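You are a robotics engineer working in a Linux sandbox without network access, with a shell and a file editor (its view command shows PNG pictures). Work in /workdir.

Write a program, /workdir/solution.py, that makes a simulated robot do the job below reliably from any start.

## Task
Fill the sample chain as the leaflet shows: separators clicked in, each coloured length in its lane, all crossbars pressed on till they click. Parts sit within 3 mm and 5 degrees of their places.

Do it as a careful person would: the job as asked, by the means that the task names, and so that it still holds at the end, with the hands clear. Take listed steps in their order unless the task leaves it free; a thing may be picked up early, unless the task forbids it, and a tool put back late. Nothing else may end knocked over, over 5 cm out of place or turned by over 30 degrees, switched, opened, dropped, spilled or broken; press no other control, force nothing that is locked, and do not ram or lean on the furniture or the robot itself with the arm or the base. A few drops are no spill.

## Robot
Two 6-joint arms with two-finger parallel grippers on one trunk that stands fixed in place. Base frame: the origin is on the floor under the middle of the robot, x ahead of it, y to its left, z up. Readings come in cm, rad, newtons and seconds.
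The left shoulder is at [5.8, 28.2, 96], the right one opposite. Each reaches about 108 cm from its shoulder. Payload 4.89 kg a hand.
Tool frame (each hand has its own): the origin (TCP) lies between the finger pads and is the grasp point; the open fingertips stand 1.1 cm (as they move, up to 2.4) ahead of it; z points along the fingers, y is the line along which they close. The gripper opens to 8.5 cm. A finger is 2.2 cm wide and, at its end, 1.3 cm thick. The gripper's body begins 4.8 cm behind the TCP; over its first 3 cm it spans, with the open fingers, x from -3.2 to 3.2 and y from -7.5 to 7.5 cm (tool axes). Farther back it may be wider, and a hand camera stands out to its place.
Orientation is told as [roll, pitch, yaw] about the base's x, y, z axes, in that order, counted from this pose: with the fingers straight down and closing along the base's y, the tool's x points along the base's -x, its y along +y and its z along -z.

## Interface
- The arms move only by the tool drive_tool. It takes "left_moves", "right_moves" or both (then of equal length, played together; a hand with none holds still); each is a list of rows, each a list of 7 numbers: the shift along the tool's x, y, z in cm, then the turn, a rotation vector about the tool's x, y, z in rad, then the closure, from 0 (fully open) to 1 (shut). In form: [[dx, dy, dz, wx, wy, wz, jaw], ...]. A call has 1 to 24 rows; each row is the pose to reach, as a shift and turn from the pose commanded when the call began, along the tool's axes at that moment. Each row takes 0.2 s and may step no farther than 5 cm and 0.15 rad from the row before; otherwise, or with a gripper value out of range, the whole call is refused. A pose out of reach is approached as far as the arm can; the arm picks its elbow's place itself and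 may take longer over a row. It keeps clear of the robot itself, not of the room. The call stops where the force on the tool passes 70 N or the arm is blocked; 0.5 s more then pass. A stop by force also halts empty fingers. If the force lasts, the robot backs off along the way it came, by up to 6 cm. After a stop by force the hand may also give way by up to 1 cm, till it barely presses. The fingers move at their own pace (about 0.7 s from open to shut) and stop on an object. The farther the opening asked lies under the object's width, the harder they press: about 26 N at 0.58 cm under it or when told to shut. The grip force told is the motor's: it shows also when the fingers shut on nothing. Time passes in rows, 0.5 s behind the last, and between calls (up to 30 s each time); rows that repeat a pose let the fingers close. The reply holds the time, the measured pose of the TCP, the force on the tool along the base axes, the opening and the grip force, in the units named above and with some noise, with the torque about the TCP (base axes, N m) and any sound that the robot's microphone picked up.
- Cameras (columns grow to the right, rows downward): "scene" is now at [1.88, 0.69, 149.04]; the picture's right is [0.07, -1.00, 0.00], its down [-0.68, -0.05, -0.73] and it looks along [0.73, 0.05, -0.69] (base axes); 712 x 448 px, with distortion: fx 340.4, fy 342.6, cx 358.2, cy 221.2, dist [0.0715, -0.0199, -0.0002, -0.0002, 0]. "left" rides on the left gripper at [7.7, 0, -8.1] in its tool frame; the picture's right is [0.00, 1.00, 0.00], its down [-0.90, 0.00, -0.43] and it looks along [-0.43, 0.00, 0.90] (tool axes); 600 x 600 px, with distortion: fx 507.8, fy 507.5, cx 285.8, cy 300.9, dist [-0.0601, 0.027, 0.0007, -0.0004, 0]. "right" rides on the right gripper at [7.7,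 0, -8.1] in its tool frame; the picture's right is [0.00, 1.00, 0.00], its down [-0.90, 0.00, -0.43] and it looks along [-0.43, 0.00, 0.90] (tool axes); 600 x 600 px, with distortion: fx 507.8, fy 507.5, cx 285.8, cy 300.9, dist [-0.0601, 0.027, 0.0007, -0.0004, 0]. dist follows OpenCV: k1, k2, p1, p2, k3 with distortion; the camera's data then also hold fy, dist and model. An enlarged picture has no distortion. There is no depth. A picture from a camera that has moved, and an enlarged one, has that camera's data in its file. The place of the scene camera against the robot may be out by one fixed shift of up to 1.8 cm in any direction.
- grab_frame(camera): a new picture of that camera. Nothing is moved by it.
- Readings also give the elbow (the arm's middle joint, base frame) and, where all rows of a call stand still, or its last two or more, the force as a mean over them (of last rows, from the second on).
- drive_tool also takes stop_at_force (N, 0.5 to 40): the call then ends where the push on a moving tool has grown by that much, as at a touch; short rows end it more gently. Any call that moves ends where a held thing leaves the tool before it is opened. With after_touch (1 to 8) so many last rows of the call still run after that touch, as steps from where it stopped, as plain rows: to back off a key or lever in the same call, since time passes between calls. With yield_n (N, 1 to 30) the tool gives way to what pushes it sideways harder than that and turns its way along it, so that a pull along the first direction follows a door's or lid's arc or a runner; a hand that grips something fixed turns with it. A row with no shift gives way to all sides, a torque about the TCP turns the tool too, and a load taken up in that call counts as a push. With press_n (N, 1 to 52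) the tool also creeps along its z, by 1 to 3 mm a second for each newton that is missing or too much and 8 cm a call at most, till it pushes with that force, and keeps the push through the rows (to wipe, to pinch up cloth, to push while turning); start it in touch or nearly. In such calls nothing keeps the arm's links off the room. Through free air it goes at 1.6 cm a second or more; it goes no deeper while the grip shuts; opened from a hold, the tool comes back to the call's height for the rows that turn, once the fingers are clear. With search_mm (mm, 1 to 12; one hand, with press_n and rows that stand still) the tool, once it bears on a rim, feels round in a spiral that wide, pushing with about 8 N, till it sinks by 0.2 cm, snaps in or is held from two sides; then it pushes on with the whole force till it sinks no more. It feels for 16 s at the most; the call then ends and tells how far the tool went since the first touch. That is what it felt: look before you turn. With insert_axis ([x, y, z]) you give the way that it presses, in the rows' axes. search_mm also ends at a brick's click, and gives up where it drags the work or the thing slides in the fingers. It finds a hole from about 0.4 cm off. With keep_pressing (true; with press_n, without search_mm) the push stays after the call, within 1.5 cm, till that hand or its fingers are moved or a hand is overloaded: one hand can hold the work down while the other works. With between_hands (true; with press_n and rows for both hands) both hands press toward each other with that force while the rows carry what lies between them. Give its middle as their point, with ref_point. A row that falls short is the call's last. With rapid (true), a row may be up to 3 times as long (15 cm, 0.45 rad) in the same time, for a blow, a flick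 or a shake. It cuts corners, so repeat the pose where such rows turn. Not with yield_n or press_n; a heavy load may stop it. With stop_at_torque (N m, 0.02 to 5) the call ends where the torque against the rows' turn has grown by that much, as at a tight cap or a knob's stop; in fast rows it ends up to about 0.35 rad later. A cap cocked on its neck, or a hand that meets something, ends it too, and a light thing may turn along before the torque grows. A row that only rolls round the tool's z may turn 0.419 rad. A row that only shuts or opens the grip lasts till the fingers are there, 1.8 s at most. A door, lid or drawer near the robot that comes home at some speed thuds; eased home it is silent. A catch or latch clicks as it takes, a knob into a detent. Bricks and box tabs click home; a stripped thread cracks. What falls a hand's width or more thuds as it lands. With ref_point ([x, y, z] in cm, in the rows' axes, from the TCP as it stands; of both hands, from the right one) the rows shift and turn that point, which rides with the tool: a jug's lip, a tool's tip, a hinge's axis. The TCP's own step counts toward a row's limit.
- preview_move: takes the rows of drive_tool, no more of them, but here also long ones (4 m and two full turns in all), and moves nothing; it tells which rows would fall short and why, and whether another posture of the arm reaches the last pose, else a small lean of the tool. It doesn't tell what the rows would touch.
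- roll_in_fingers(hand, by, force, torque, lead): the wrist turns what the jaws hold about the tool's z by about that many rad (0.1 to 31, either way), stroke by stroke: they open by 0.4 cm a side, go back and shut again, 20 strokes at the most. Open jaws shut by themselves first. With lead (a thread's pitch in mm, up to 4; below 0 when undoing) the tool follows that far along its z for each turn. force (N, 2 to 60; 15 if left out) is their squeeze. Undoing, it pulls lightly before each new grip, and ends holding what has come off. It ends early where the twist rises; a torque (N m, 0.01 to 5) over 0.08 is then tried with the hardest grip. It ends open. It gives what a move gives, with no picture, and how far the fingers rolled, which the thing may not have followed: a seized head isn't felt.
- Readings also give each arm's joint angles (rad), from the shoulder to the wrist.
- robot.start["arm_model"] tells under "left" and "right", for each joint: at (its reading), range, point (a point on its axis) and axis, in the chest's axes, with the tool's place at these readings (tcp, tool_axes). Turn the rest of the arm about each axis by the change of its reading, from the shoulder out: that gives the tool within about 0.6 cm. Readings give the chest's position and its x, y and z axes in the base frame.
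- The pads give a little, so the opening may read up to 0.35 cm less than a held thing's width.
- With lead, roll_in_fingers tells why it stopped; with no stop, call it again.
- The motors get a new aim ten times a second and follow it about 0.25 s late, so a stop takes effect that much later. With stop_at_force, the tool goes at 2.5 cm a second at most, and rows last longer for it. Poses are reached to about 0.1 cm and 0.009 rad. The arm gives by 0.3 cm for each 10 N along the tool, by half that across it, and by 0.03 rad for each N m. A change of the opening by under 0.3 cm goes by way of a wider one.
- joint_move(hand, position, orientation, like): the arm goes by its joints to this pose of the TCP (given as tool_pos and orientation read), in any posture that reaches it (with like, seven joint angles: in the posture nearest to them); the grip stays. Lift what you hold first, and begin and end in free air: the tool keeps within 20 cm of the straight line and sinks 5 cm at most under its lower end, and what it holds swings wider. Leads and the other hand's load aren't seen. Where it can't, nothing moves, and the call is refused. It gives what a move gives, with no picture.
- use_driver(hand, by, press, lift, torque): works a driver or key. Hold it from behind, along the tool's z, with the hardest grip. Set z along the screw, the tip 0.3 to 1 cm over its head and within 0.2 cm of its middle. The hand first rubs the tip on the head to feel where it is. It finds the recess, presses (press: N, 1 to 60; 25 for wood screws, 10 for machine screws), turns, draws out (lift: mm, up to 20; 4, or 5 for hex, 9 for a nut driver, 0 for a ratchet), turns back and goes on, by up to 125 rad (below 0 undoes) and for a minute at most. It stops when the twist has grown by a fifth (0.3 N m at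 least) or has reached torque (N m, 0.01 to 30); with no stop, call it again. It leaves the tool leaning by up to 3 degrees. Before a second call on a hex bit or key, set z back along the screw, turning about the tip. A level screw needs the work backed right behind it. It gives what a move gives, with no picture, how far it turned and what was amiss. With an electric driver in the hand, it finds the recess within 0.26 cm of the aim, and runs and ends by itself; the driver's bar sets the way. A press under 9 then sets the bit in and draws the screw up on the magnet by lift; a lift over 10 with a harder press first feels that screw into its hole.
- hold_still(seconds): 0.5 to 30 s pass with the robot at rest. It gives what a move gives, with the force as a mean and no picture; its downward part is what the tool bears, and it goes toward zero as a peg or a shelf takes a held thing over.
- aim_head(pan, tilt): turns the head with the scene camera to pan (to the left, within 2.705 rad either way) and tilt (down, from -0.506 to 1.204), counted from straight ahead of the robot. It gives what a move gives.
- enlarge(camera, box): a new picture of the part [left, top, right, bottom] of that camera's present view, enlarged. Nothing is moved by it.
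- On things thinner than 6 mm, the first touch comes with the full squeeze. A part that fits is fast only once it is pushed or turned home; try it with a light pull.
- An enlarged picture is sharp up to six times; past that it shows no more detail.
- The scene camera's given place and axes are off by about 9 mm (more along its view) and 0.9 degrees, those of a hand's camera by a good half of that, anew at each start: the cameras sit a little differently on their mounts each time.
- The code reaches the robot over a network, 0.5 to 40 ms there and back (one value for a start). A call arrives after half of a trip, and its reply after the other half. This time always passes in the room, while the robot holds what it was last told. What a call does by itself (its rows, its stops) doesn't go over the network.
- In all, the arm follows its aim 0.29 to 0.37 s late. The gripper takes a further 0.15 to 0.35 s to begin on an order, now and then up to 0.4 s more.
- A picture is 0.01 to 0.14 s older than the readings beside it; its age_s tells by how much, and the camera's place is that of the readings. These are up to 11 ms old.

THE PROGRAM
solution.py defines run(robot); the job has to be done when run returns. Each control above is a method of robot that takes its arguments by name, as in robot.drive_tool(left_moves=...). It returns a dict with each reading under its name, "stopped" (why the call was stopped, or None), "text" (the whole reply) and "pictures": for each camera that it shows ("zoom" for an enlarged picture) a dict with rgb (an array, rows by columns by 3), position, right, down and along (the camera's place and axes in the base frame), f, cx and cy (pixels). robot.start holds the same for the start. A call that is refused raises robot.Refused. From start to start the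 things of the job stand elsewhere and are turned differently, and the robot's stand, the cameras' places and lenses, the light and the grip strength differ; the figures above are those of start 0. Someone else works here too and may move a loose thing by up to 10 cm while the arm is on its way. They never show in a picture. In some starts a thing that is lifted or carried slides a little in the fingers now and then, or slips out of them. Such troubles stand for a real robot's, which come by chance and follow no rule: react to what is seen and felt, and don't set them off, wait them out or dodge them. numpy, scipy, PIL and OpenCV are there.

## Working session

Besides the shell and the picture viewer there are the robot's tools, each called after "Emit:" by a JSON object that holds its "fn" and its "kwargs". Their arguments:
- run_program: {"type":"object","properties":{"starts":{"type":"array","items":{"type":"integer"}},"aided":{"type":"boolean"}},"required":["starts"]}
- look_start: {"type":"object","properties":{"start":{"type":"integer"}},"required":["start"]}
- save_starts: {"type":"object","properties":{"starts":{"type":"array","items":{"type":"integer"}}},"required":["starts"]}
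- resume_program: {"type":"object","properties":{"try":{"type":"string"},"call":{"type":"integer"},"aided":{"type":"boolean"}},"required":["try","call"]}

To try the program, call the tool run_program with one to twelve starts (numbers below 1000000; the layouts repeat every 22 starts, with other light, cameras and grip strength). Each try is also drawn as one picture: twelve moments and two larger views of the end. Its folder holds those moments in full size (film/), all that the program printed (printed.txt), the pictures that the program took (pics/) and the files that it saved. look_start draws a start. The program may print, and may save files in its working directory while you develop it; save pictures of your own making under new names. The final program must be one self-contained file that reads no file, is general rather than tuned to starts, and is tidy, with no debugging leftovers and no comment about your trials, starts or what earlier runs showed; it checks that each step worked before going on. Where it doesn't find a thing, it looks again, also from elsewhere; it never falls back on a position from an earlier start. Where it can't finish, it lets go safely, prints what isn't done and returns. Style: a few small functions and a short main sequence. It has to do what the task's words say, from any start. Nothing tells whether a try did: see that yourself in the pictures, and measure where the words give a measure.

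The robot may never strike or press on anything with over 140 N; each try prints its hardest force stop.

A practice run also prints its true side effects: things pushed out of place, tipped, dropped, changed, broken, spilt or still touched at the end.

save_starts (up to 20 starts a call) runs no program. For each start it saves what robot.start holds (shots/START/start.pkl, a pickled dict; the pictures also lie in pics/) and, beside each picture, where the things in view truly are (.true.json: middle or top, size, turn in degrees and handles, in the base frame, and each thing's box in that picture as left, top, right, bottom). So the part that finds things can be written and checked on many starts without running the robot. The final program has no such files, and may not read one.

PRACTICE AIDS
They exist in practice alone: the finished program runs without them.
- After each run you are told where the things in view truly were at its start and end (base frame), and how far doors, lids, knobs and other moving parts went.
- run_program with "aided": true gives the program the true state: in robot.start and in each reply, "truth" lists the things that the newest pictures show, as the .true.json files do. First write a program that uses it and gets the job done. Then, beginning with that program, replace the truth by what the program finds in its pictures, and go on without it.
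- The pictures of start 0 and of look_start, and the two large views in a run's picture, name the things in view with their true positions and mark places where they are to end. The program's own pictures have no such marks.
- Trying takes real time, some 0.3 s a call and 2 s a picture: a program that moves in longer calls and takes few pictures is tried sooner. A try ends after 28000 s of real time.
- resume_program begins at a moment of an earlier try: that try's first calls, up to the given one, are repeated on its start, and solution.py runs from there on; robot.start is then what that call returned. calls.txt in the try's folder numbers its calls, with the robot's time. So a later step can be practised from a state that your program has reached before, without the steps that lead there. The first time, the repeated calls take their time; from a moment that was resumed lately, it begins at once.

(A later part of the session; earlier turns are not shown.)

```bash
cd /workdir; cat > tmp/mm.py <<'E'
import sys,glob
from PIL import Image, ImageDraw
def mont(files,out,cols=3,size=600):
    rows=(len(files)+cols-1)//cols
    W=Image.new('RGB',(cols*size,rows*size))
    for i,f in enumerate(files):
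        im=Image.open(f).convert('RGB'); s=size/max(im.size); im=im.resize((int(im.size[0]*s),int(im.size[1]*s)),Image.LANCZOS)
        ImageDraw.Draw(im).text((3,3),f.split('/')[-1],fill=(255,0,0))
        W.paste(im,((i%cols)*size,(i//cols)*size))
    W.save(out)
if __name__=='__main__':
    d=glob.glob(f'runs/{int(sys.argv[1]):03d}_*')[0]; cols=int(sys.argv[2]); size=int(sys.argv[3])
    fs=[]
    for a in sys.argv[4:]: fs+=sorted(glob.glob(f'{d}/pics/{int(a):03d}_*.png'))
    mont(fs,'tmp/v.png',cols,size)
E
ls runs/004_start2/pics/*.png | xargs -n1 basename | tr '\n' ' '; head -3 runs/004_start2/printed.txt; python3 tmp/mm.py 4 3 600 1 2 3 4 5 6 7 8 9
```

```text
000_left.png 000_right.png 000_scene.png 003_right.png 004_zoom.png 005_zoom.png 006_zoom.png 009_right.png 010_zoom.png 011_zoom.png 013_right.png 014_zoom.png 016_zoom.png 019_zoom.png 021_zoom.png 024_zoom.png 026_zoom.png 028_zoom.png 031_zoom.png 033_zoom.png  t 3.6 l: [55.13, 45.08, 106.2] [0.0, 0.0, 0.0] F[-0.7, 0.1, -0.1] T[0.0, 0.0, -0.01] w8.53 g0.0 r: [74.3, 1.33, 96.61] [0.002, 0.337, 0.002] F[-0.3, -0.4, -0.4] T[0.02, -0.03, 0.03] w8.52 g0.0 {'right hand out of reach, approached as far as the arm can': 'row 7 (row 7: joint 3 at its end (1 is at the shoulder); short by 3.6 cm and 0.052 rad)'} None
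 t 5.8 l: [55.13, 45.07, 106.18] [0.0, 0.0, 0.0] F[0.1, -0.2, -0.1] T[0.04, 0.01, 0.01] w8.53 g0.1 r: [66.4, 8.2, 91.58] [-0.005, -0.25, 0.002] F[-0.8, 0.3, 0.4] T[0.01, 0.0, 0.01] w8.52 g0.1 {} None
 t 8.1 l: [55.15, 45.09, 106.18] [0.0, 0.0, 0.0] F[0.9, -0.3, 0.4] T[0.0, 0.01, 0.0] w8.53 g0.1 r: [87.89, 7.87, 103.2] [0.005, -0.403, -0.002] F[0.3, -0.6, 0.1] T[-0.03, 0.03, 0.03] w8.52 g0.0 {'right hand out of reach, approached as far as the arm can': 'row 6 (row 6: joint 3 at its end (1 is at the shoulder); short by 0.6 cm and 0.0 rad)'} None
```

View /workdir/tmp/v.png

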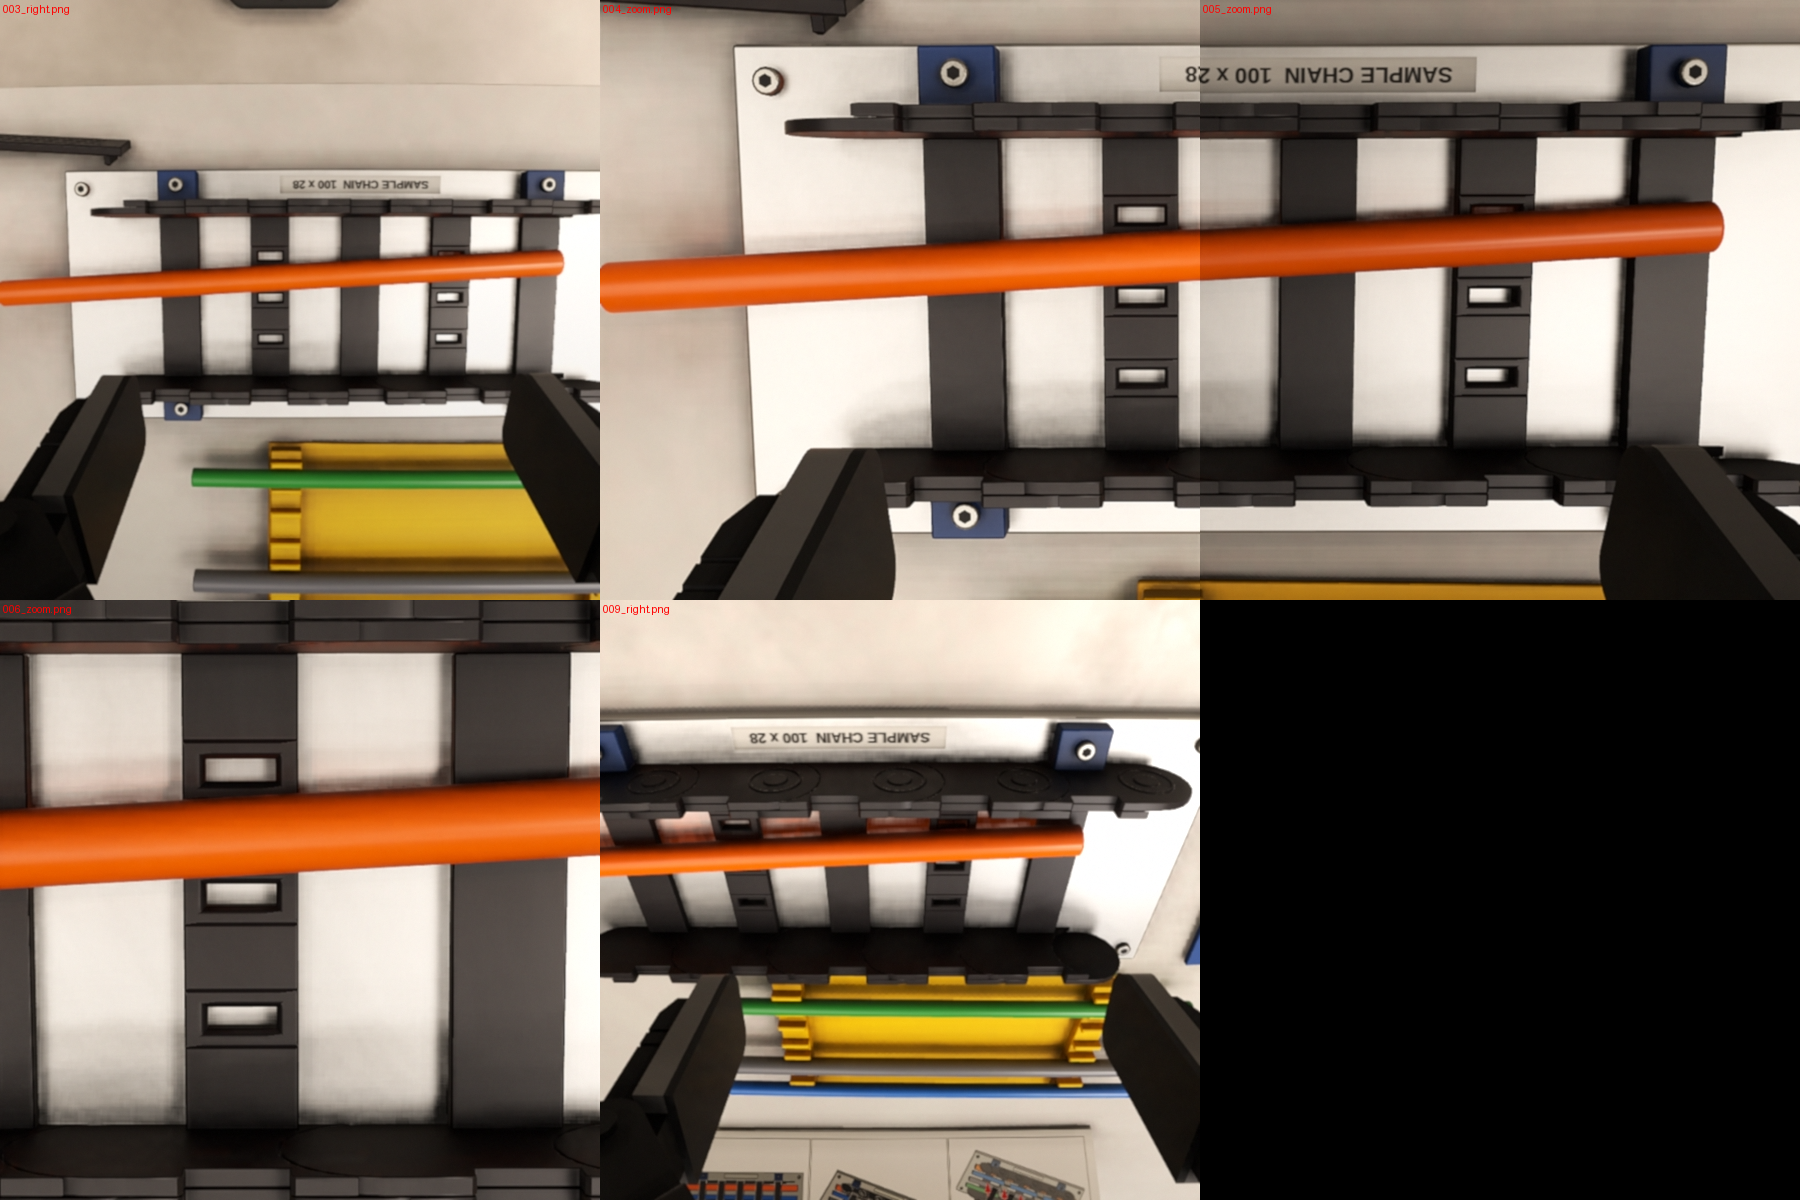

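```bash
cd /workdir; python3 tmp/mm.py 4 3 600 10 11 14 16 19 21 24 26 28 31 33
```

```text
(no output)
```

View /workdir/tmp/v.png

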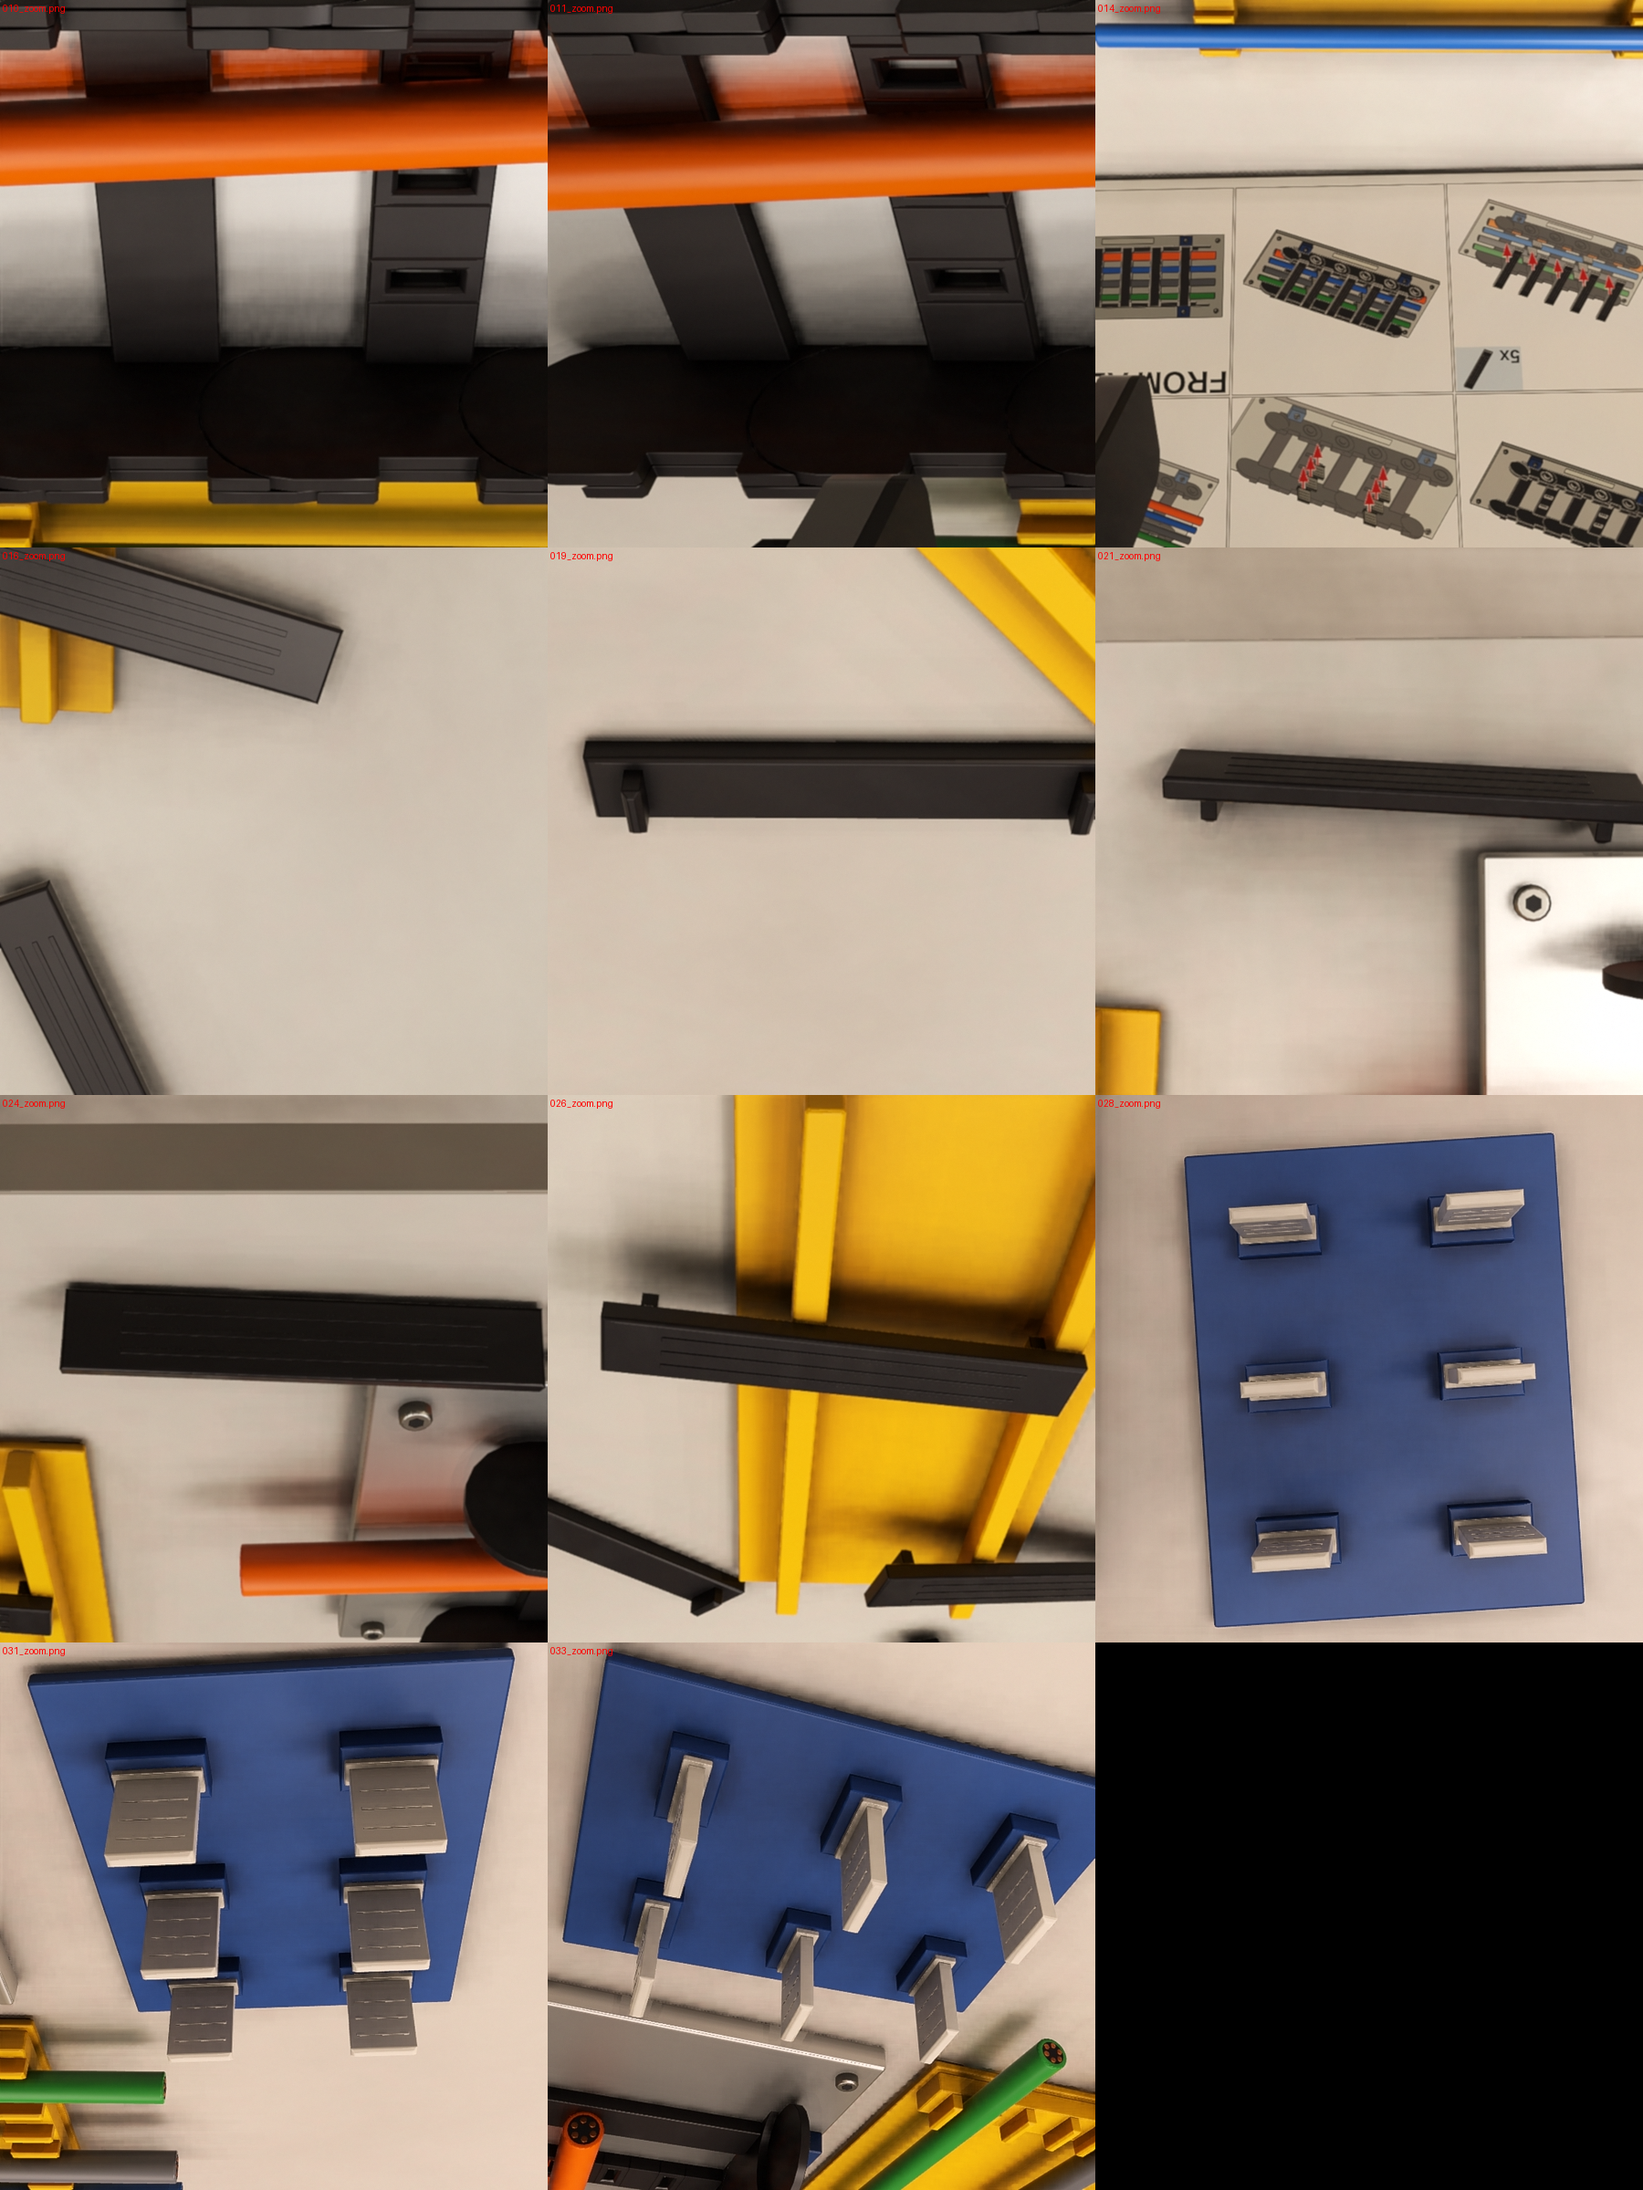

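```bash
cd /workdir; cat > dev/xlib.py <<'E'
import numpy as np, cv2, pickle, json
from scipy.spatial.transform import Rotation as Rot
R0=np.diag([-1.,1,-1]); DOWN=np.array([0,0,-1.])
def rv(v): return Rot.from_rotvec(np.array(v,float)).as_matrix()
def Rz(a): return rv([0,0,a])
def rpy(r,p,y): return Rot.from_euler('xyz',[r,p,y]).as_matrix()@R0
def to_rpy(R): return Rot.from_matrix(R@R0).as_euler('xyz')
def unit(v): v=np.array(v,float); return v/np.linalg.norm(v)
def wrap(a): return (a+np.pi)%(2*np.pi)-np.pi
CAM=np.array([7.7,0,-8.1]); TILT=np.arctan2(.432,.902)
BASE={'left':np.array([6,42,96.]),'right':np.array([6,-42,96.])}; SIDE={'left':1,'right':-1}
def ik(h,p,R):
    z=R[:,2]; W=p-24.2*z-BASE[h]; rho=np.hypot(*W[:2]); phi=np.arctan2(W[1],W[0])+SIDE[h]*np.arcsin(13.4/rho)
    er=np.array([np.cos(phi),np.sin(phi),0]); n=np.array([-er[1],er[0],0]); a=unit(np.cross(z,n))
    w=W-10*a; D=np.hypot(w@er,w[2]); roll=np.arctan2(-a@R[:,1],-a@R[:,0])
    return D,roll,a
def from_roll(h,p,z,roll):
    x=unit(np.cross(z,[.1,1,0])); a=ik(h,p,np.c_[x,np.cross(z,x),z])[2]
    x=rv(-z*roll)@-a
    return np.c_[x,np.cross(z,x),z]
class X:
    def __init__(s,robot):
        s.r=robot; s.st=robot.start; s.jaw={'left':0.,'right':0.}; s.n=0
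        for h in s.jaw:
            if s.st[h+'_grip_width']<8.3: s.jaw[h]=1. if s.st[h+'_grip_force']>5 else 1-s.st[h+'_grip_width']/8.5
    def pose(s,h): return np.array(s.st[h+'_tool_pos']), rpy(*s.st[h+'_orientation'])
    def drive(s,**k):
        s.st=s.r.drive_tool(**k)
        if s.st['stopped']: print('STOPPED',s.st['stopped'])
        return s.st
    def go(s,h,p=None,R=None,jaw=None,step=4.5,astep=.13,hold=0,**kw):
        p0,Q=s.pose(h)
        p=p0 if p is None else np.array(p,float); R=Q if R is None else R
        if jaw is not None: s.jaw[h]=jaw
        r0=ik(h,p0,Q)[1]; D,r1,_=ik(h,p,R)
        if D>81.5 or abs(r1)>3.03: print('REACH?',h,D,r1)
        ang=np.hypot(r1-r0,np.arccos(np.clip(Q[:,2]@R[:,2],-1,1)))+np.linalg.norm(p-p0)/50
        n=max(1,int(np.ceil(max(np.linalg.norm(p-p0)/step,ang/astep))))
        P=[]
        for k in range(1,n+1):
            t=k/n; q=p0+(p-p0)*t
            P.append((q,from_roll(h,q,unit(Q[:,2]*(1-t)+R[:,2]*t),r0+(r1-r0)*t) if ang>.6 else Q@rv(Rot.from_matrix(Q.T@R).as_rotvec()*t)))
        P+=[P[-1]]*hold
        while P:
            m=len(P) if len(P)<=20 else 16
            p0,Q=s.pose(h)
            rows=[[*map(float,Q.T@(q-p0)),*map(float,Rot.from_matrix(Q.T@S).as_rotvec()),float(s.jaw[h])] for q,S in P[:m]]; P=P[m:]
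            s.drive(**{h+'_moves':rows},**kw)
            if s.st['stopped']: break
        return s.st
    def to(s,h,p,R=None,jaw=None,**kw):
        R=s.pose(h)[1] if R is None else R
        s.go(h,p,R,jaw,**kw); return s.go(h,p,R)
    def aimpose(s,h,pt,dist,yaw=0,elev=0):
        R=Rz(yaw)@rpy(0,TILT-elev,0)
        al=R@np.array([-np.sin(TILT),0,np.cos(TILT)])
        return np.array(pt,float)-al*dist-R@CAM,R
    def aim(s,h,*a): s.go(h,*s.aimpose(h,*a),hold=1)
    def zoom(s,h,box): return s.r.enlarge(camera=h,box=[int(b) for b in box])['pictures']['zoom']
    def zoomat(s,h,pt,size):
        p,R=s.pose(h); c=p+R@CAM; al=R@np.array([-np.sin(TILT),0,np.cos(TILT)]); ri=R[:,1]; dn=np.cross(al,ri)
        d=np.array(pt)-c; u=285.8+507.8*(d@ri)/(d@al); v=300.9+507.8*(d@dn)/(d@al); w=min(299,max(50,507.8*size/2/(d@al)))
        u=np.clip(u,w,600-w); v=np.clip(v,w,600-w)
        return s.zoom(h,[u-w,v-w,u+w,v+w])
    def grab(s,h): return s.r.grab_frame(camera=h)['pictures'][h]
    def show(s,tag='',hs=('left','right')):
        st=s.st
        print(tag,'t',st['time'],*[f"{h[0]}: {st[h+'_tool_pos']} {st[h+'_orientation']} F{st[h+'_wrist_force']} T{st[h+'_wrist_torque']} w{st[h+'_grip_width']} g{st[h+'_grip_force']}" for h in hs],{k:v for k,v in st.items() if k not in KNOWN and 'joints allow' not in k} or '',st['stopped'] or '')
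KNOWN={'stopped','text','time','truth','pictures','chest position','chest axes','head pan, tilt','arm_model'}|{h+'_'+k for h in('left','right') for k in('tool_pos','orientation','wrist_force','wrist_torque','grip_width','grip_force','joint angles','elbow')}
E
cat > dev/e2.py <<'E'
C=np.array([74.5,3.5,76])
VIEWS=[(36,0,.55),(34,-1.57,.0),(34,-1.57,.5),(33,-2.6,0),(30,-2.6,-.45),(30,1.57,-.1),(30,1.57,.4),(28,.6,.3),(24,-.8,.3)]
def run(robot):
    x=X(robot)
    x.go('left',[45,55,106]); x.go('right',[45,-55,106])
    robot.enlarge(camera='scene',box=[240,60,440,200])
    for h,sg in(('right',1),('left',-1)):
        for d,yaw,el in VIEWS:
            x.aim(h,C,d,yaw*sg,el); x.show('',[h]); print(ik(h,*x.pose(h))[:2],x.st[h+'_joint angles'])
            x.zoom(h,[0,0,600,600])
            if h=='right' and d in(33,24,30):
                for dy in(-11,0,11): x.zoomat(h,C+[0,dy,0],15)
        x.go(h,[45,-55*sg,106],rpy(0,0,0))
E
cat dev/xlib.py dev/e2.py > solution.py; python3 -c "
exec(open('solution.py').read())
x=X.__new__(X)
for h,sg in(('right',1),('left',-1)):
  for d,yaw,el in VIEWS:
    p,R=x.aimpose(h,C,d,yaw*sg,el); D,r,a=ik(h,p,R); print(h,p.round(1),round(D,1),round(r,2),np.abs(from_roll(h,p,R[:,2],r)-R).max()<1e-6)
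"
```

```text
right [64.2  3.5 99.4] 66.3 -0.5 True
right [74.5  0.1 99.4] 68.7 -1.85 True
right [74.5 11.7 98.2] 81.3 -2.09 True
right [71.5  1.7 98.4] 61.3 -3.01 True
right [64.6 -2.4 91.9] 43.9 -3.02 True
right [74.5  8.9 94.9] 86.1 0.89 True
right [74.5 -0.9 95.2] 73.2 1.18 True
right [73.   2.5 93.6] 76.5 0.17 True
right [74.   4.  89.8] 74.0 -1.19 True
left [64.2  3.5 99.4] 62.3 0.4 True
left [74.5  6.9 99.4] 66.3 1.75 True
left [74.5 -4.7 98.2] 77.3 2.02 True
left [71.5  5.3 98.4] 57.8 2.92 True
left [64.6  9.4 91.9] 40.0 2.93 True
left [74.5 -1.9 94.9] 81.4 -0.96 True
left [74.5  7.9 95.2] 69.9 -1.27 True
left [73.   4.5 93.6] 73.0 -0.25 True
left [74.   3.  89.8] 70.7 1.1 True
```

```bash
cd /workdir; sed -i 's/(30,1.57,-.1)/(28,1.57,.2)/; s/(30,1.57,.4)/(28,1.57,.7)/; s/-2.6/-2.45/g' dev/e2.py; cat dev/xlib.py dev/e2.py > solution.py
```

```text
(no output)
```

Emit:
{"fn": "run_program", "kwargs": {"starts": [16]}}

```text
start 16: the program ran to its end; ended at 82 s after 54 calls; force stops 0; side effects: none; picture: runs/005_start16/film.png
truly, at the start (base frame, cm): orange servo cable sample middle [92.3, 4.1, 76.2], turned -95.0 degrees; blue air hose sample middle [99.5, 3.5, 76.0], turned -95.0 degrees; grey control cable sample middle [95.9, 3.8, 76.1], turned -95.0 degrees; green encoder cable sample middle [88.7, 4.5, 76.0], turned -95.0 degrees; separator middle [65.6, 35.3, 76.3], turned -82.0 degrees; separator middle [66.4, 29.8, 76.3], turned -82.0 degrees; separator middle [70.1, 36.0, 76.3], turned -82.0 degrees; separator middle [70.9, 30.4, 76.3], turned -82.0 degrees; separator middle [74.5, 36.6, 76.3], turned -82.0 degrees; separator middle [75.3, 31.1, 76.3], turned -82.0 degrees; crossbar middle [64.2, -35.8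, 74.6], turned 16.0 degrees; crossbar middle [92.7, -28.3, 74.9], turned -179.0 degrees; crossbar middle [85.0, -41.6, 74.6], turned -97.0 degrees; crossbar middle [98.7, -33.7, 74.6], turned -20.0 degrees; crossbar middle [64.6, -22.4, 74.6], turned -148.0 degrees; separator stand middle [70.5, 33.2, 74.6], turned -82.0 degrees
truly, at the end (base frame, cm): orange servo cable sample middle [92.3, 4.1, 76.2], turned -95.0 degrees; blue air hose sample middle [99.5, 3.5, 76.0], turned -95.0 degrees; grey control cable sample middle [95.9, 3.8, 76.1], turned -95.0 degrees; green encoder cable sample middle [88.7, 4.5, 76.0], turned -95.0 degrees; separator middle [65.6, 35.3, 76.3], turned -82.0 degrees; separator middle [66.4, 29.8, 76.3], turned -82.0 degrees; separator middle [70.1, 36.0, 76.3], turned -82.0 degrees; separator middle [70.9, 30.4, 76.3], turned -82.0 degrees; separator middle [74.5, 36.6, 76.3], turned -82.0 degrees; separator middle [75.3, 31.1, 76.3], turned -82.0 degrees; crossbar middle [64.2, -35.8, 74.6], turned 16.0 degrees; crossbar middle [92.7, -28.3, 74.9], turned -179.0 degrees; crossbar middle [85.0, -41.6, 74.6], turned -97.0 degrees; crossbar middle [98.7, -33.7, 74.6], turned -20.0 degrees; crossbar middle [64.6, -22.4, 74.6], turned -148.0 degrees

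(np.float64(66.5341762796917), np.float64(1.3139887858658144)) [0.246, 0.7, 0.0, 1.241, 2.007, 1.333, -1.314]
 t 34.9 r: [72.94, 2.47, 93.66] [0.0, 0.143, 0.598] F[-1.0, 0.8, 0.0] T[-0.04, -0.03, 0.01] w8.5 g0.0  
(np.float64(76.3852048804794), np.float64(0.1699899360714432)) [0.426, 0.918, 0.0, 0.724, 1.501, 1.595, -0.171]
 t 38.2 r: [74.13, 4.02, 89.79] [-0.004, 0.152, -0.797] F[-0.4, -0.7, -0.5] T[-0.01, -0.03, 0.02] w8.5 g0.0  
(np.float64(74.27021831680918), np.float64(-1.1812132074882187)) [0.389, 0.909, 0.0, 0.862, 1.712, 1.431, 1.183]
 t 48.9 l: [64.23, 3.62, 99.29] [0.006, -0.098, 0.003] F[0.2, -0.6, 0.5] T[0.0, 0.0, -0.01] w8.5 g0.1  
(np.float64(62.46423982332925), np.float64(0.40641257572922135)) [0.405, 0.466, 0.0, 1.401, 1.955, 1.614, 0.407]
 t 52.3 l: [74.52, 6.86, 99.23] [-0.002, 0.445, 1.569] F[-0.4, 0.1, -0.1] T[-0.03, 0.02, 0.01] w8.5 g0.0  
(np.float64(66.22053867741911), np.float64(1.7481315078293531)) [0.161, 0.599, 0.0, 1.253, 1.929, 1.131, 1.749]
 t 54.6 l: [74.38, -4.64, 98.25] [0.0, -0.052, 1.567] F[0.5, -0.7, -0.1] T[-0.03, 0.05, 0.03] w8.5 g0.1  
(np.float64(77.14891731156958), np.float64(2.017388204206809)) [0.45, 0.895, 0.0, 0.674, 1.548, 1.618, 2.018]
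 t 57.3 l: [71.92, 5.7, 98.29] [0.004, 0.452, 2.454] F[0.0, -0.5, 0.1] T[-0.01, 0.02, 0.03] w8.5 g0.1  
(np.float64(57.935178946020436), np.float64(2.7561029265225967)) [0.265, 0.475, 0.0, 1.566, 2.457, 1.388, 2.756]
 t 59.4 l: [65.58, 10.88, 92.1] [0.0, 0.892, 2.447] F[-0.6, 0.3, 0.8] T[-0.02, 0.03, 0.0] w8.5 g0.1  
(np.float64(40.386008523667954), np.float64(2.757537970904937)) [0.122, 0.485, 0.0, 2.11, 3.402, 1.136, 2.758]
 t 67.5 l: [74.53, 3.59, 93.7] [0.002, 0.243, -1.566] F[0.4, 0.3, 0.6] T[0.01, -0.01, 0.01] w8.5 g0.1  
(np.float64(73.88855558186738), np.float64(-1.1470977995808231)) [0.408, 0.843, 0.0, 0.883, 1.63, 1.792, -1.147]
 t 69.6 l: [74.51, 12.0, 91.55] [-0.002, -0.249, -1.569] F[0.0, -0.4, 0.3] T[0.02, -0.01, 0.01] w8.5 g0.0  
(np.float64(64.16553597170875), np.float64(-1.4129725876494879)) [0.152, 0.639, 0.0, 1.337, 2.014, 1.325, -1.414]
 t 72.7 l: [72.98, 4.67, 93.61] [0.0, 0.145, -0.602] F[0.8, -0.2, 0.8] T[-0.01, 0.05, 0.01] w8.5 g0.0  
(np.float64(72.843775997318), np.float64(-0.2548355634481296)) [0.346, 0.799, 0.0, 0.941, 1.602, 1.607, -0.255]
 t 75.9 l: [74.0, 2.96, 89.8] [0.001, 0.147, 0.797] F[-0.1, -0.2, 1.2] T[0.0, 0.02, 0.01] w8.5 g0.0  
(np.float64(70.71563825051255), np.float64(1.1009326576445353)) [0.309, 0.805, 0.0, 1.051, 1.789, 1.44, 1.101]
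```

```bash
cd /workdir; cut -c1-200 runs/005*/printed.txt | head -12; ls runs/005*/pics/*.png | xargs -n1 basename | tr '\n' ' '
```

```text
 t 10.5 r: [64.21, 3.67, 99.33] [-0.002, -0.101, 0.0] F[-0.2, 0.8, 0.2] T[0.01, 0.02, -0.03] w8.5 g0.0  
(np.float64(66.42491013833217), np.float64(-0.49767701037003753)) [0.499, 0.565, 0.0, 1.244, 1.899, 1.621, 0.497]
 t 13.9 r: [74.6, -0.09, 99.39] [-0.002, 0.449, -1.573] F[0.3, 0.2, -0.8] T[0.03, 0.0, 0.0] w8.5 g0.0  
(np.float64(68.67619554650948), np.float64(-1.849261117275505)) [0.251, 0.665, 0.0, 1.147, 1.93, 1.136, 1.848]
 t 16.4 r: [74.44, 11.7, 98.19] [0.0, -0.052, -1.571] F[-0.2, 0.0, -0.5] T[0.0, -0.04, -0.01] w8.5 g0.0  
(np.float64(81.23396313179204), np.float64(-2.0948935543034484)) [0.524, 1.136, 0.0, 0.211, 1.321, 1.616, 2.094]
 t 19.1 r: [71.83, 1.27, 98.34] [0.002, 0.447, -2.447] F[0.4, -0.2, -0.2] T[0.0, 0.01, 0.0] w8.5 g0.1  
(np.float64(61.319874855741034), np.float64(-2.8449650854872153)) [0.367, 0.552, 0.0, 1.445, 2.421, 1.431, 2.843]
 t 21.2 r: [65.64, -3.83, 91.96] [0.002, 0.895, -2.449] F[1.1, -0.9, 0.9] T[-0.03, 0.04, 0.02] w8.5 g0.0  
(np.float64(43.90412633109014), np.float64(-2.8645287493430587)) [0.265, 0.548, 0.0, 2.009, 3.407, 1.241, 2.864]
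 t 29.8 r: [74.45, 3.44, 93.77] [0.002, 0.241, 1.568] F[0.6, 0.7, -0.1] T[0.02, 0.0, -0.02] w8.5 g0.1  
(np.float64(77.85440768760468), np.float64(1.0707758244194407)) [0.485, 0.984, 0.0, 0.614, 1.482, 1.782, -1.07]
000_left.png 000_right.png 000_scene.png 004_zoom.png 006_zoom.png 009_zoom.png 011_zoom.png 014_zoom.png 015_zoom.png 016_zoom.png 017_zoom.png 019_zoom.png 020_zoom.png 021_zoom.png 022_zoom.png 026_zoom.png 029_zoom.png 031_zoom.png 034_zoom.png 035_zoom.png 036_zoom.png 037_zoom.png 042_zoom.png 045_zoom.png 047_zoom.png 049_zoom.png 052_zoom.png 056_zoom.png 058_zoom.png 061_zoom.png 063_zoom.png 
```

```bash
cd /workdir; python3 tmp/mm.py 5 3 600 6 9 11 14 19 26 29 31 34; cat runs/005*/pics/006_zoom.json
```

```text
{"position": [55.69, 3.71, 106.65], "right": [-0.001, 1.0, -0.0008], "down": [0.8546, 0.0012, 0.5192], "along": [0.5192, -0.0002, -0.8546], "f": 491.8, "cx": 285.2, "cy": 301.3, "age_s": 0.046}
```

View /workdir/tmp/v.png

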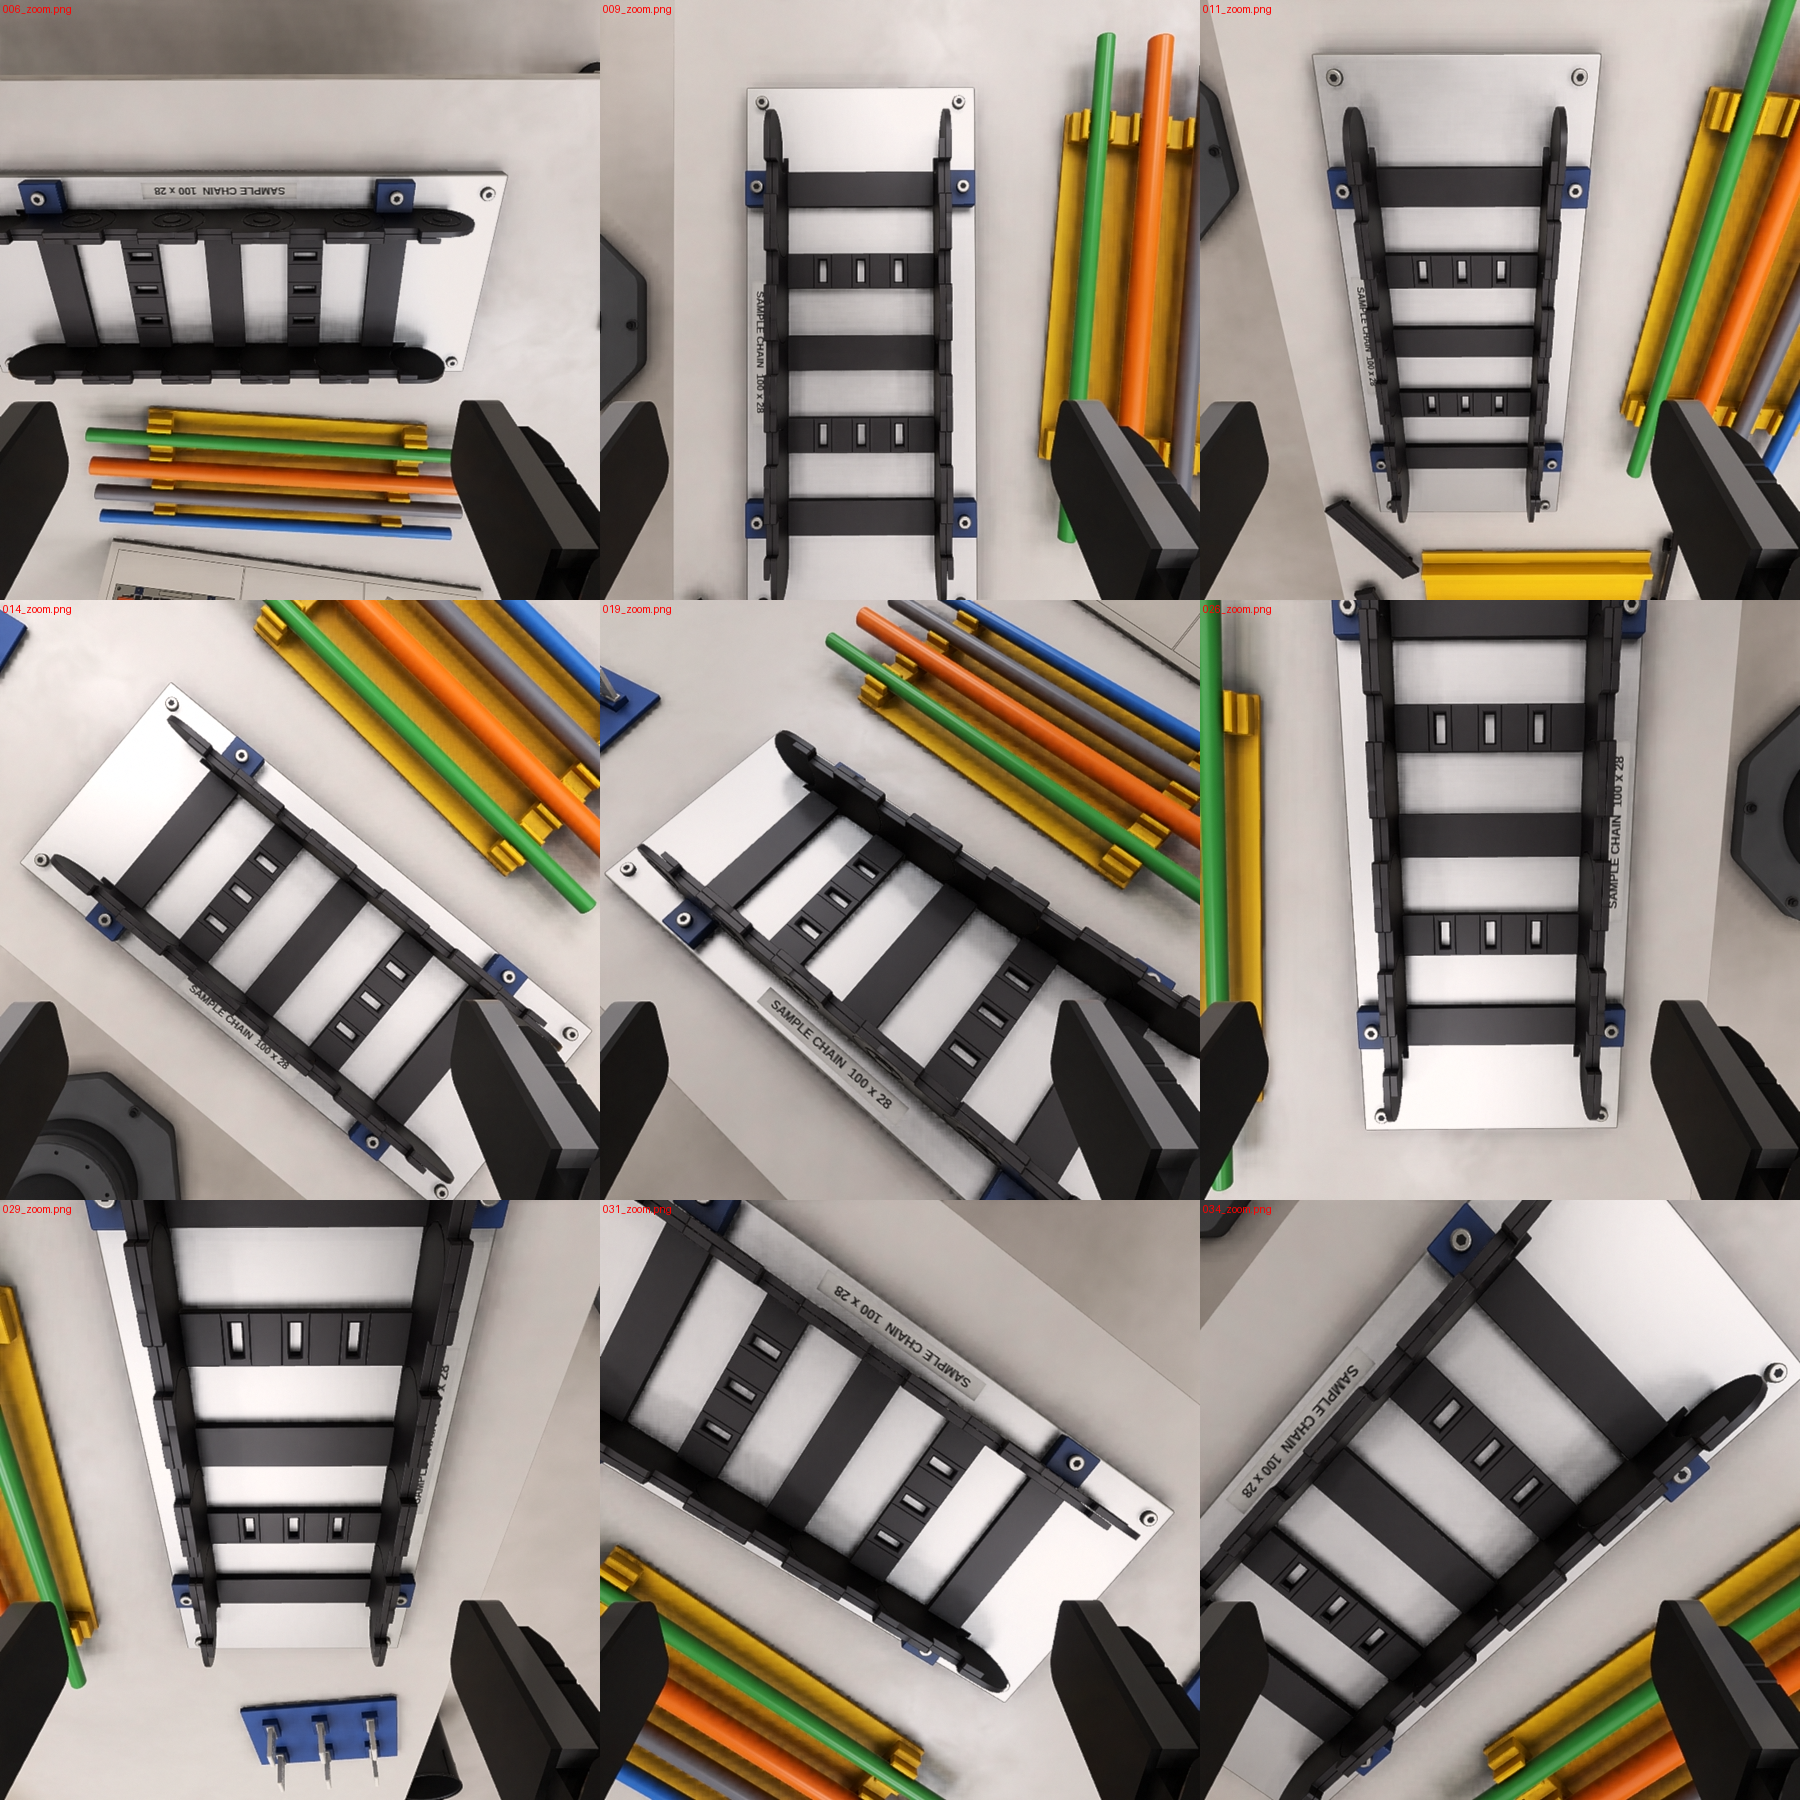

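```bash
cd /workdir; cat > dev/off.py <<'E'
import numpy as np, cv2, json, glob, pickle
from scipy.spatial.transform import Rotation as Rot
from scipy.optimize import least_squares
def rv(v): return Rot.from_rotvec(np.array(v,float)).as_matrix()
def rundir(n): return glob.glob(f'/workdir/runs/{n:03d}_*')[0]
def loadpic(n,k):
    f=glob.glob(f'{rundir(n)}/pics/{k:03d}_*.png')[0]
    d=json.load(open(f[:-4]+'.json')); d['rgb']=cv2.imread(f)[:,:,::-1].copy()
    return d
class V:
    def __init__(s,d,fix=np.zeros(6)):
        s.d=d; s.rgb=d['rgb']; s.g=cv2.cvtColor(s.rgb,cv2.COLOR_RGB2GRAY).astype(np.float32); s.f=d['f']; s.c=np.array([d['cx'],d['cy']])
        s.R0=Rot.from_matrix(np.c_[d['right'],d['down'],d['along']]).as_matrix(); s.p0=np.array(d['position']); s.set(fix)
    def set(s,fix): s.R=s.R0@rv(fix[3:6]); s.p=s.p0+s.R0@fix[:3]; return s
    def proj(s,P): q=(np.asarray(P,float)-s.p)@s.R; return q[...,:2]/q[...,2:]*s.f+s.c
    def ray(s,uv): uv=np.asarray(uv,float); return np.concatenate([(uv-s.c)/s.f,np.ones(uv.shape[:-1]+(1,))],-1)@s.R.T
    def back(s,uv,z): r=s.ray(uv); return s.p+r*((z-s.p[2])/r[...,2:])
    def sample(s,P,img=None):
        uv=s.proj(P).astype(np.float32); return cv2.remap(s.rgb if img is None else img,uv[...,0],uv[...,1],cv2.INTER_LINEAR)
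def grid(o,a,b,ra,rb,step):
    A,B=np.meshgrid(np.arange(ra[0],ra[1]+1e-9,step),np.arange(rb[0],rb[1]+1e-9,step))
    return np.array(o,float)+A[...,None]*np.array(a,float)+B[...,None]*np.array(b,float)
def screw(v,P,rad=1.0):
    st=.04; G=grid(P,[1,0,0],[0,1,0],(-rad-.48,rad+.48),(-rad-.48,rad+.48),st); im=v.sample(G,v.g)
    r=np.hypot(*np.mgrid[-12:13,-12:13])*st; t=cv2.GaussianBlur((r>.23).astype(np.float32),(0,0),1); m=(r<.41).astype(np.float32)
    sc=np.nan_to_num(cv2.matchTemplate(im,t,cv2.TM_CCOEFF_NORMED,mask=m),posinf=0,neginf=0)
    k=(t-(t*m).sum()/m.sum())*m; k/=(k*k).sum(); amp=cv2.matchTemplate(im,k,cv2.TM_CCORR); sc2=sc*np.clip(amp/60,0,1)
    i,j=np.unravel_index(sc2[1:-1,1:-1].argmax(),(sc.shape[0]-2,sc.shape[1]-2)); i+=1;j+=1
    f=lambda a,b,c:(a-c)/(2*(a-2*b+c)-1e-9)
    Q=G[i+12,j+12]+st*np.array([f(*sc[i,j-1:j+2]),f(*sc[i-1:i+2,j]),0])
    return v.proj(Q),sc2[i,j]
E
cat > dev/ba.py <<'E'
from off import *
ids={'r':[6,9,11,14,15,16,17,19,20,21,22,26,29,31,34,35,36,37],'l':[42,45,47,49,52,56,58,61,63]}
Vs=[(h,k,V(loadpic(5,k))) for h in ids for k in ids[h]]
v=Vs[1][2]
cl=v.back([(156,186),(363,186),(156,523),(365,523)],76.4); co=v.back([(162,103),(358,102)],75.5); c=cl.mean(0)
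co=np.r_[co,[2*c[0],2*c[1],2*75.5]-co]; S=np.r_[cl,co]; print(S)
fix={'r':np.zeros(6),'l':np.zeros(6)}
for it,rad in enumerate([1.2,.6,.25,.2]):
    obs=[]
    for h,k,v in Vs:
        v.set(fix[h])
        for j,P in enumerate(S):
            uv,s=screw(v,P,rad)
            if s>.8: obs.append((h,v,j,uv,k))
    def res(x):
        F={'r':x[:6],'l':x[6:12]}; P=x[12:].reshape(-1,3)
        for h,k,v in Vs: v.set(F[h])
        return np.concatenate([(v.proj(P[j])-uv)/v.f*np.linalg.norm(P[j]-v.p) for h,v,j,uv,k in obs])
    r=least_squares(res,np.r_[fix['r'],fix['l'],S.ravel()],loss='soft_l1' if it<2 else 'cauchy',f_scale=.03); x=r.x
    fix={'r':x[:6],'l':x[6:12]}; S=x[12:].reshape(-1,3); print(len(obs),np.median(abs(r.fun)),np.percentile(abs(r.fun),90))
np.set_printoptions(precision=4,suppress=True)
print(fix); print(S)
c=S[:4].mean(0); u=(S[0]+S[1]-S[2]-S[3]); yaw=np.arctan2(-u[0],u[1]); print(c,np.degrees(yaw)); print((S-[*c[:2],74])@rv([0,0,yaw]))
e=r.fun.reshape(-1,2)
for h,k,v in Vs:
    m=[i for i,o in enumerate(obs) if o[4]==k]
    if m: print(h,k,len(m),e[m].mean(0),e[m].std(0))
pickle.dump((fix,c,yaw,ids),open('/workdir/tmp/ba.pkl','wb'))
E
cd dev; python3 ba.py
```

```text
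[[ 65.72197331  11.42261864  76.4       ]
 [ 79.89944125  11.43221252  76.4       ]
 [ 65.77076298 -11.60319181  76.4       ]
 [ 80.03236516 -11.59258331  76.4       ]
 [ 65.89492962  17.48855076  75.5       ]
 [ 79.69074474  17.56819762  75.5       ]
 [ 79.81734173 -17.65902274  75.5       ]
 [ 66.02152661 -17.7386696   75.5       ]]
20 0.0032929995317665774 0.012683868519627084
23 0.010467522493960803 0.03191666447076085
20 0.012340584507143506 0.02764798731609199
18 0.006882444733917016 0.04249308400711782
{'r': array([0.4849, 0.3984, 1.4534, 0.0113, 0.0036, 0.0047]), 'l': array([ 0.2578,  0.9198, -0.1586,  0.0074, -0.0031, -0.0046])}
[[ 63.3832  14.0892  61.8693]
 [ 74.0225   1.5311  69.1749]
 [ 64.3171 -10.7275  66.6521]
 [ 87.9064 -12.8565  81.1472]
 [ 66.7688  17.139   75.4178]
 [ 80.2044  17.1446  75.5588]
 [ 79.712  -13.5438  78.1618]
 [ 77.6517 -11.1167  77.0195]]
[72.4073 -1.9909 69.7108] 20.704734745011805
[[ -2.7561  18.2321 -12.1307]
 [  2.7561   2.7235  -4.8251]
 [-10.6566  -5.312   -7.3479]
 [ 10.6566 -15.6436   7.1472]
 [  1.489   19.888    1.4178]
 [ 14.0589  15.143    1.5588]
 [  2.7484 -13.3894   4.1618]
 [  1.6792 -10.3905   3.0195]]
r 6 1 [-0.0063  0.0126] [0. 0.]
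r 9 2 [-0.0318 -0.0183] [0.02   0.0308]
r 11 3 [0.0014 0.0001] [0.0042 0.0015]
r 14 2 [ 0.0156 -0.0096] [0.0081 0.0455]
r 19 1 [ 0.0034 -0.0119] [0. 0.]
l 42 1 [ 0.002  -0.0023] [0. 0.]
l 45 2 [-0.0145  0.0014] [0.0145 0.0014]
l 47 2 [ 0.03   -0.0018] [0.03   0.0018]
l 49 1 [-0.0152  0.0084] [0. 0.]
l 52 1 [0.0102 0.0108] [0. 0.]
l 56 1 [ 0.0029 -0.0066] [0. 0.]
l 63 1 [ 0.0012 -0.0083] [0. 0.]
```

```bash
cd /workdir; python3 tmp/mm.py 5 3 600 15 17 20 22 35 37
```

```text
(no output)
```

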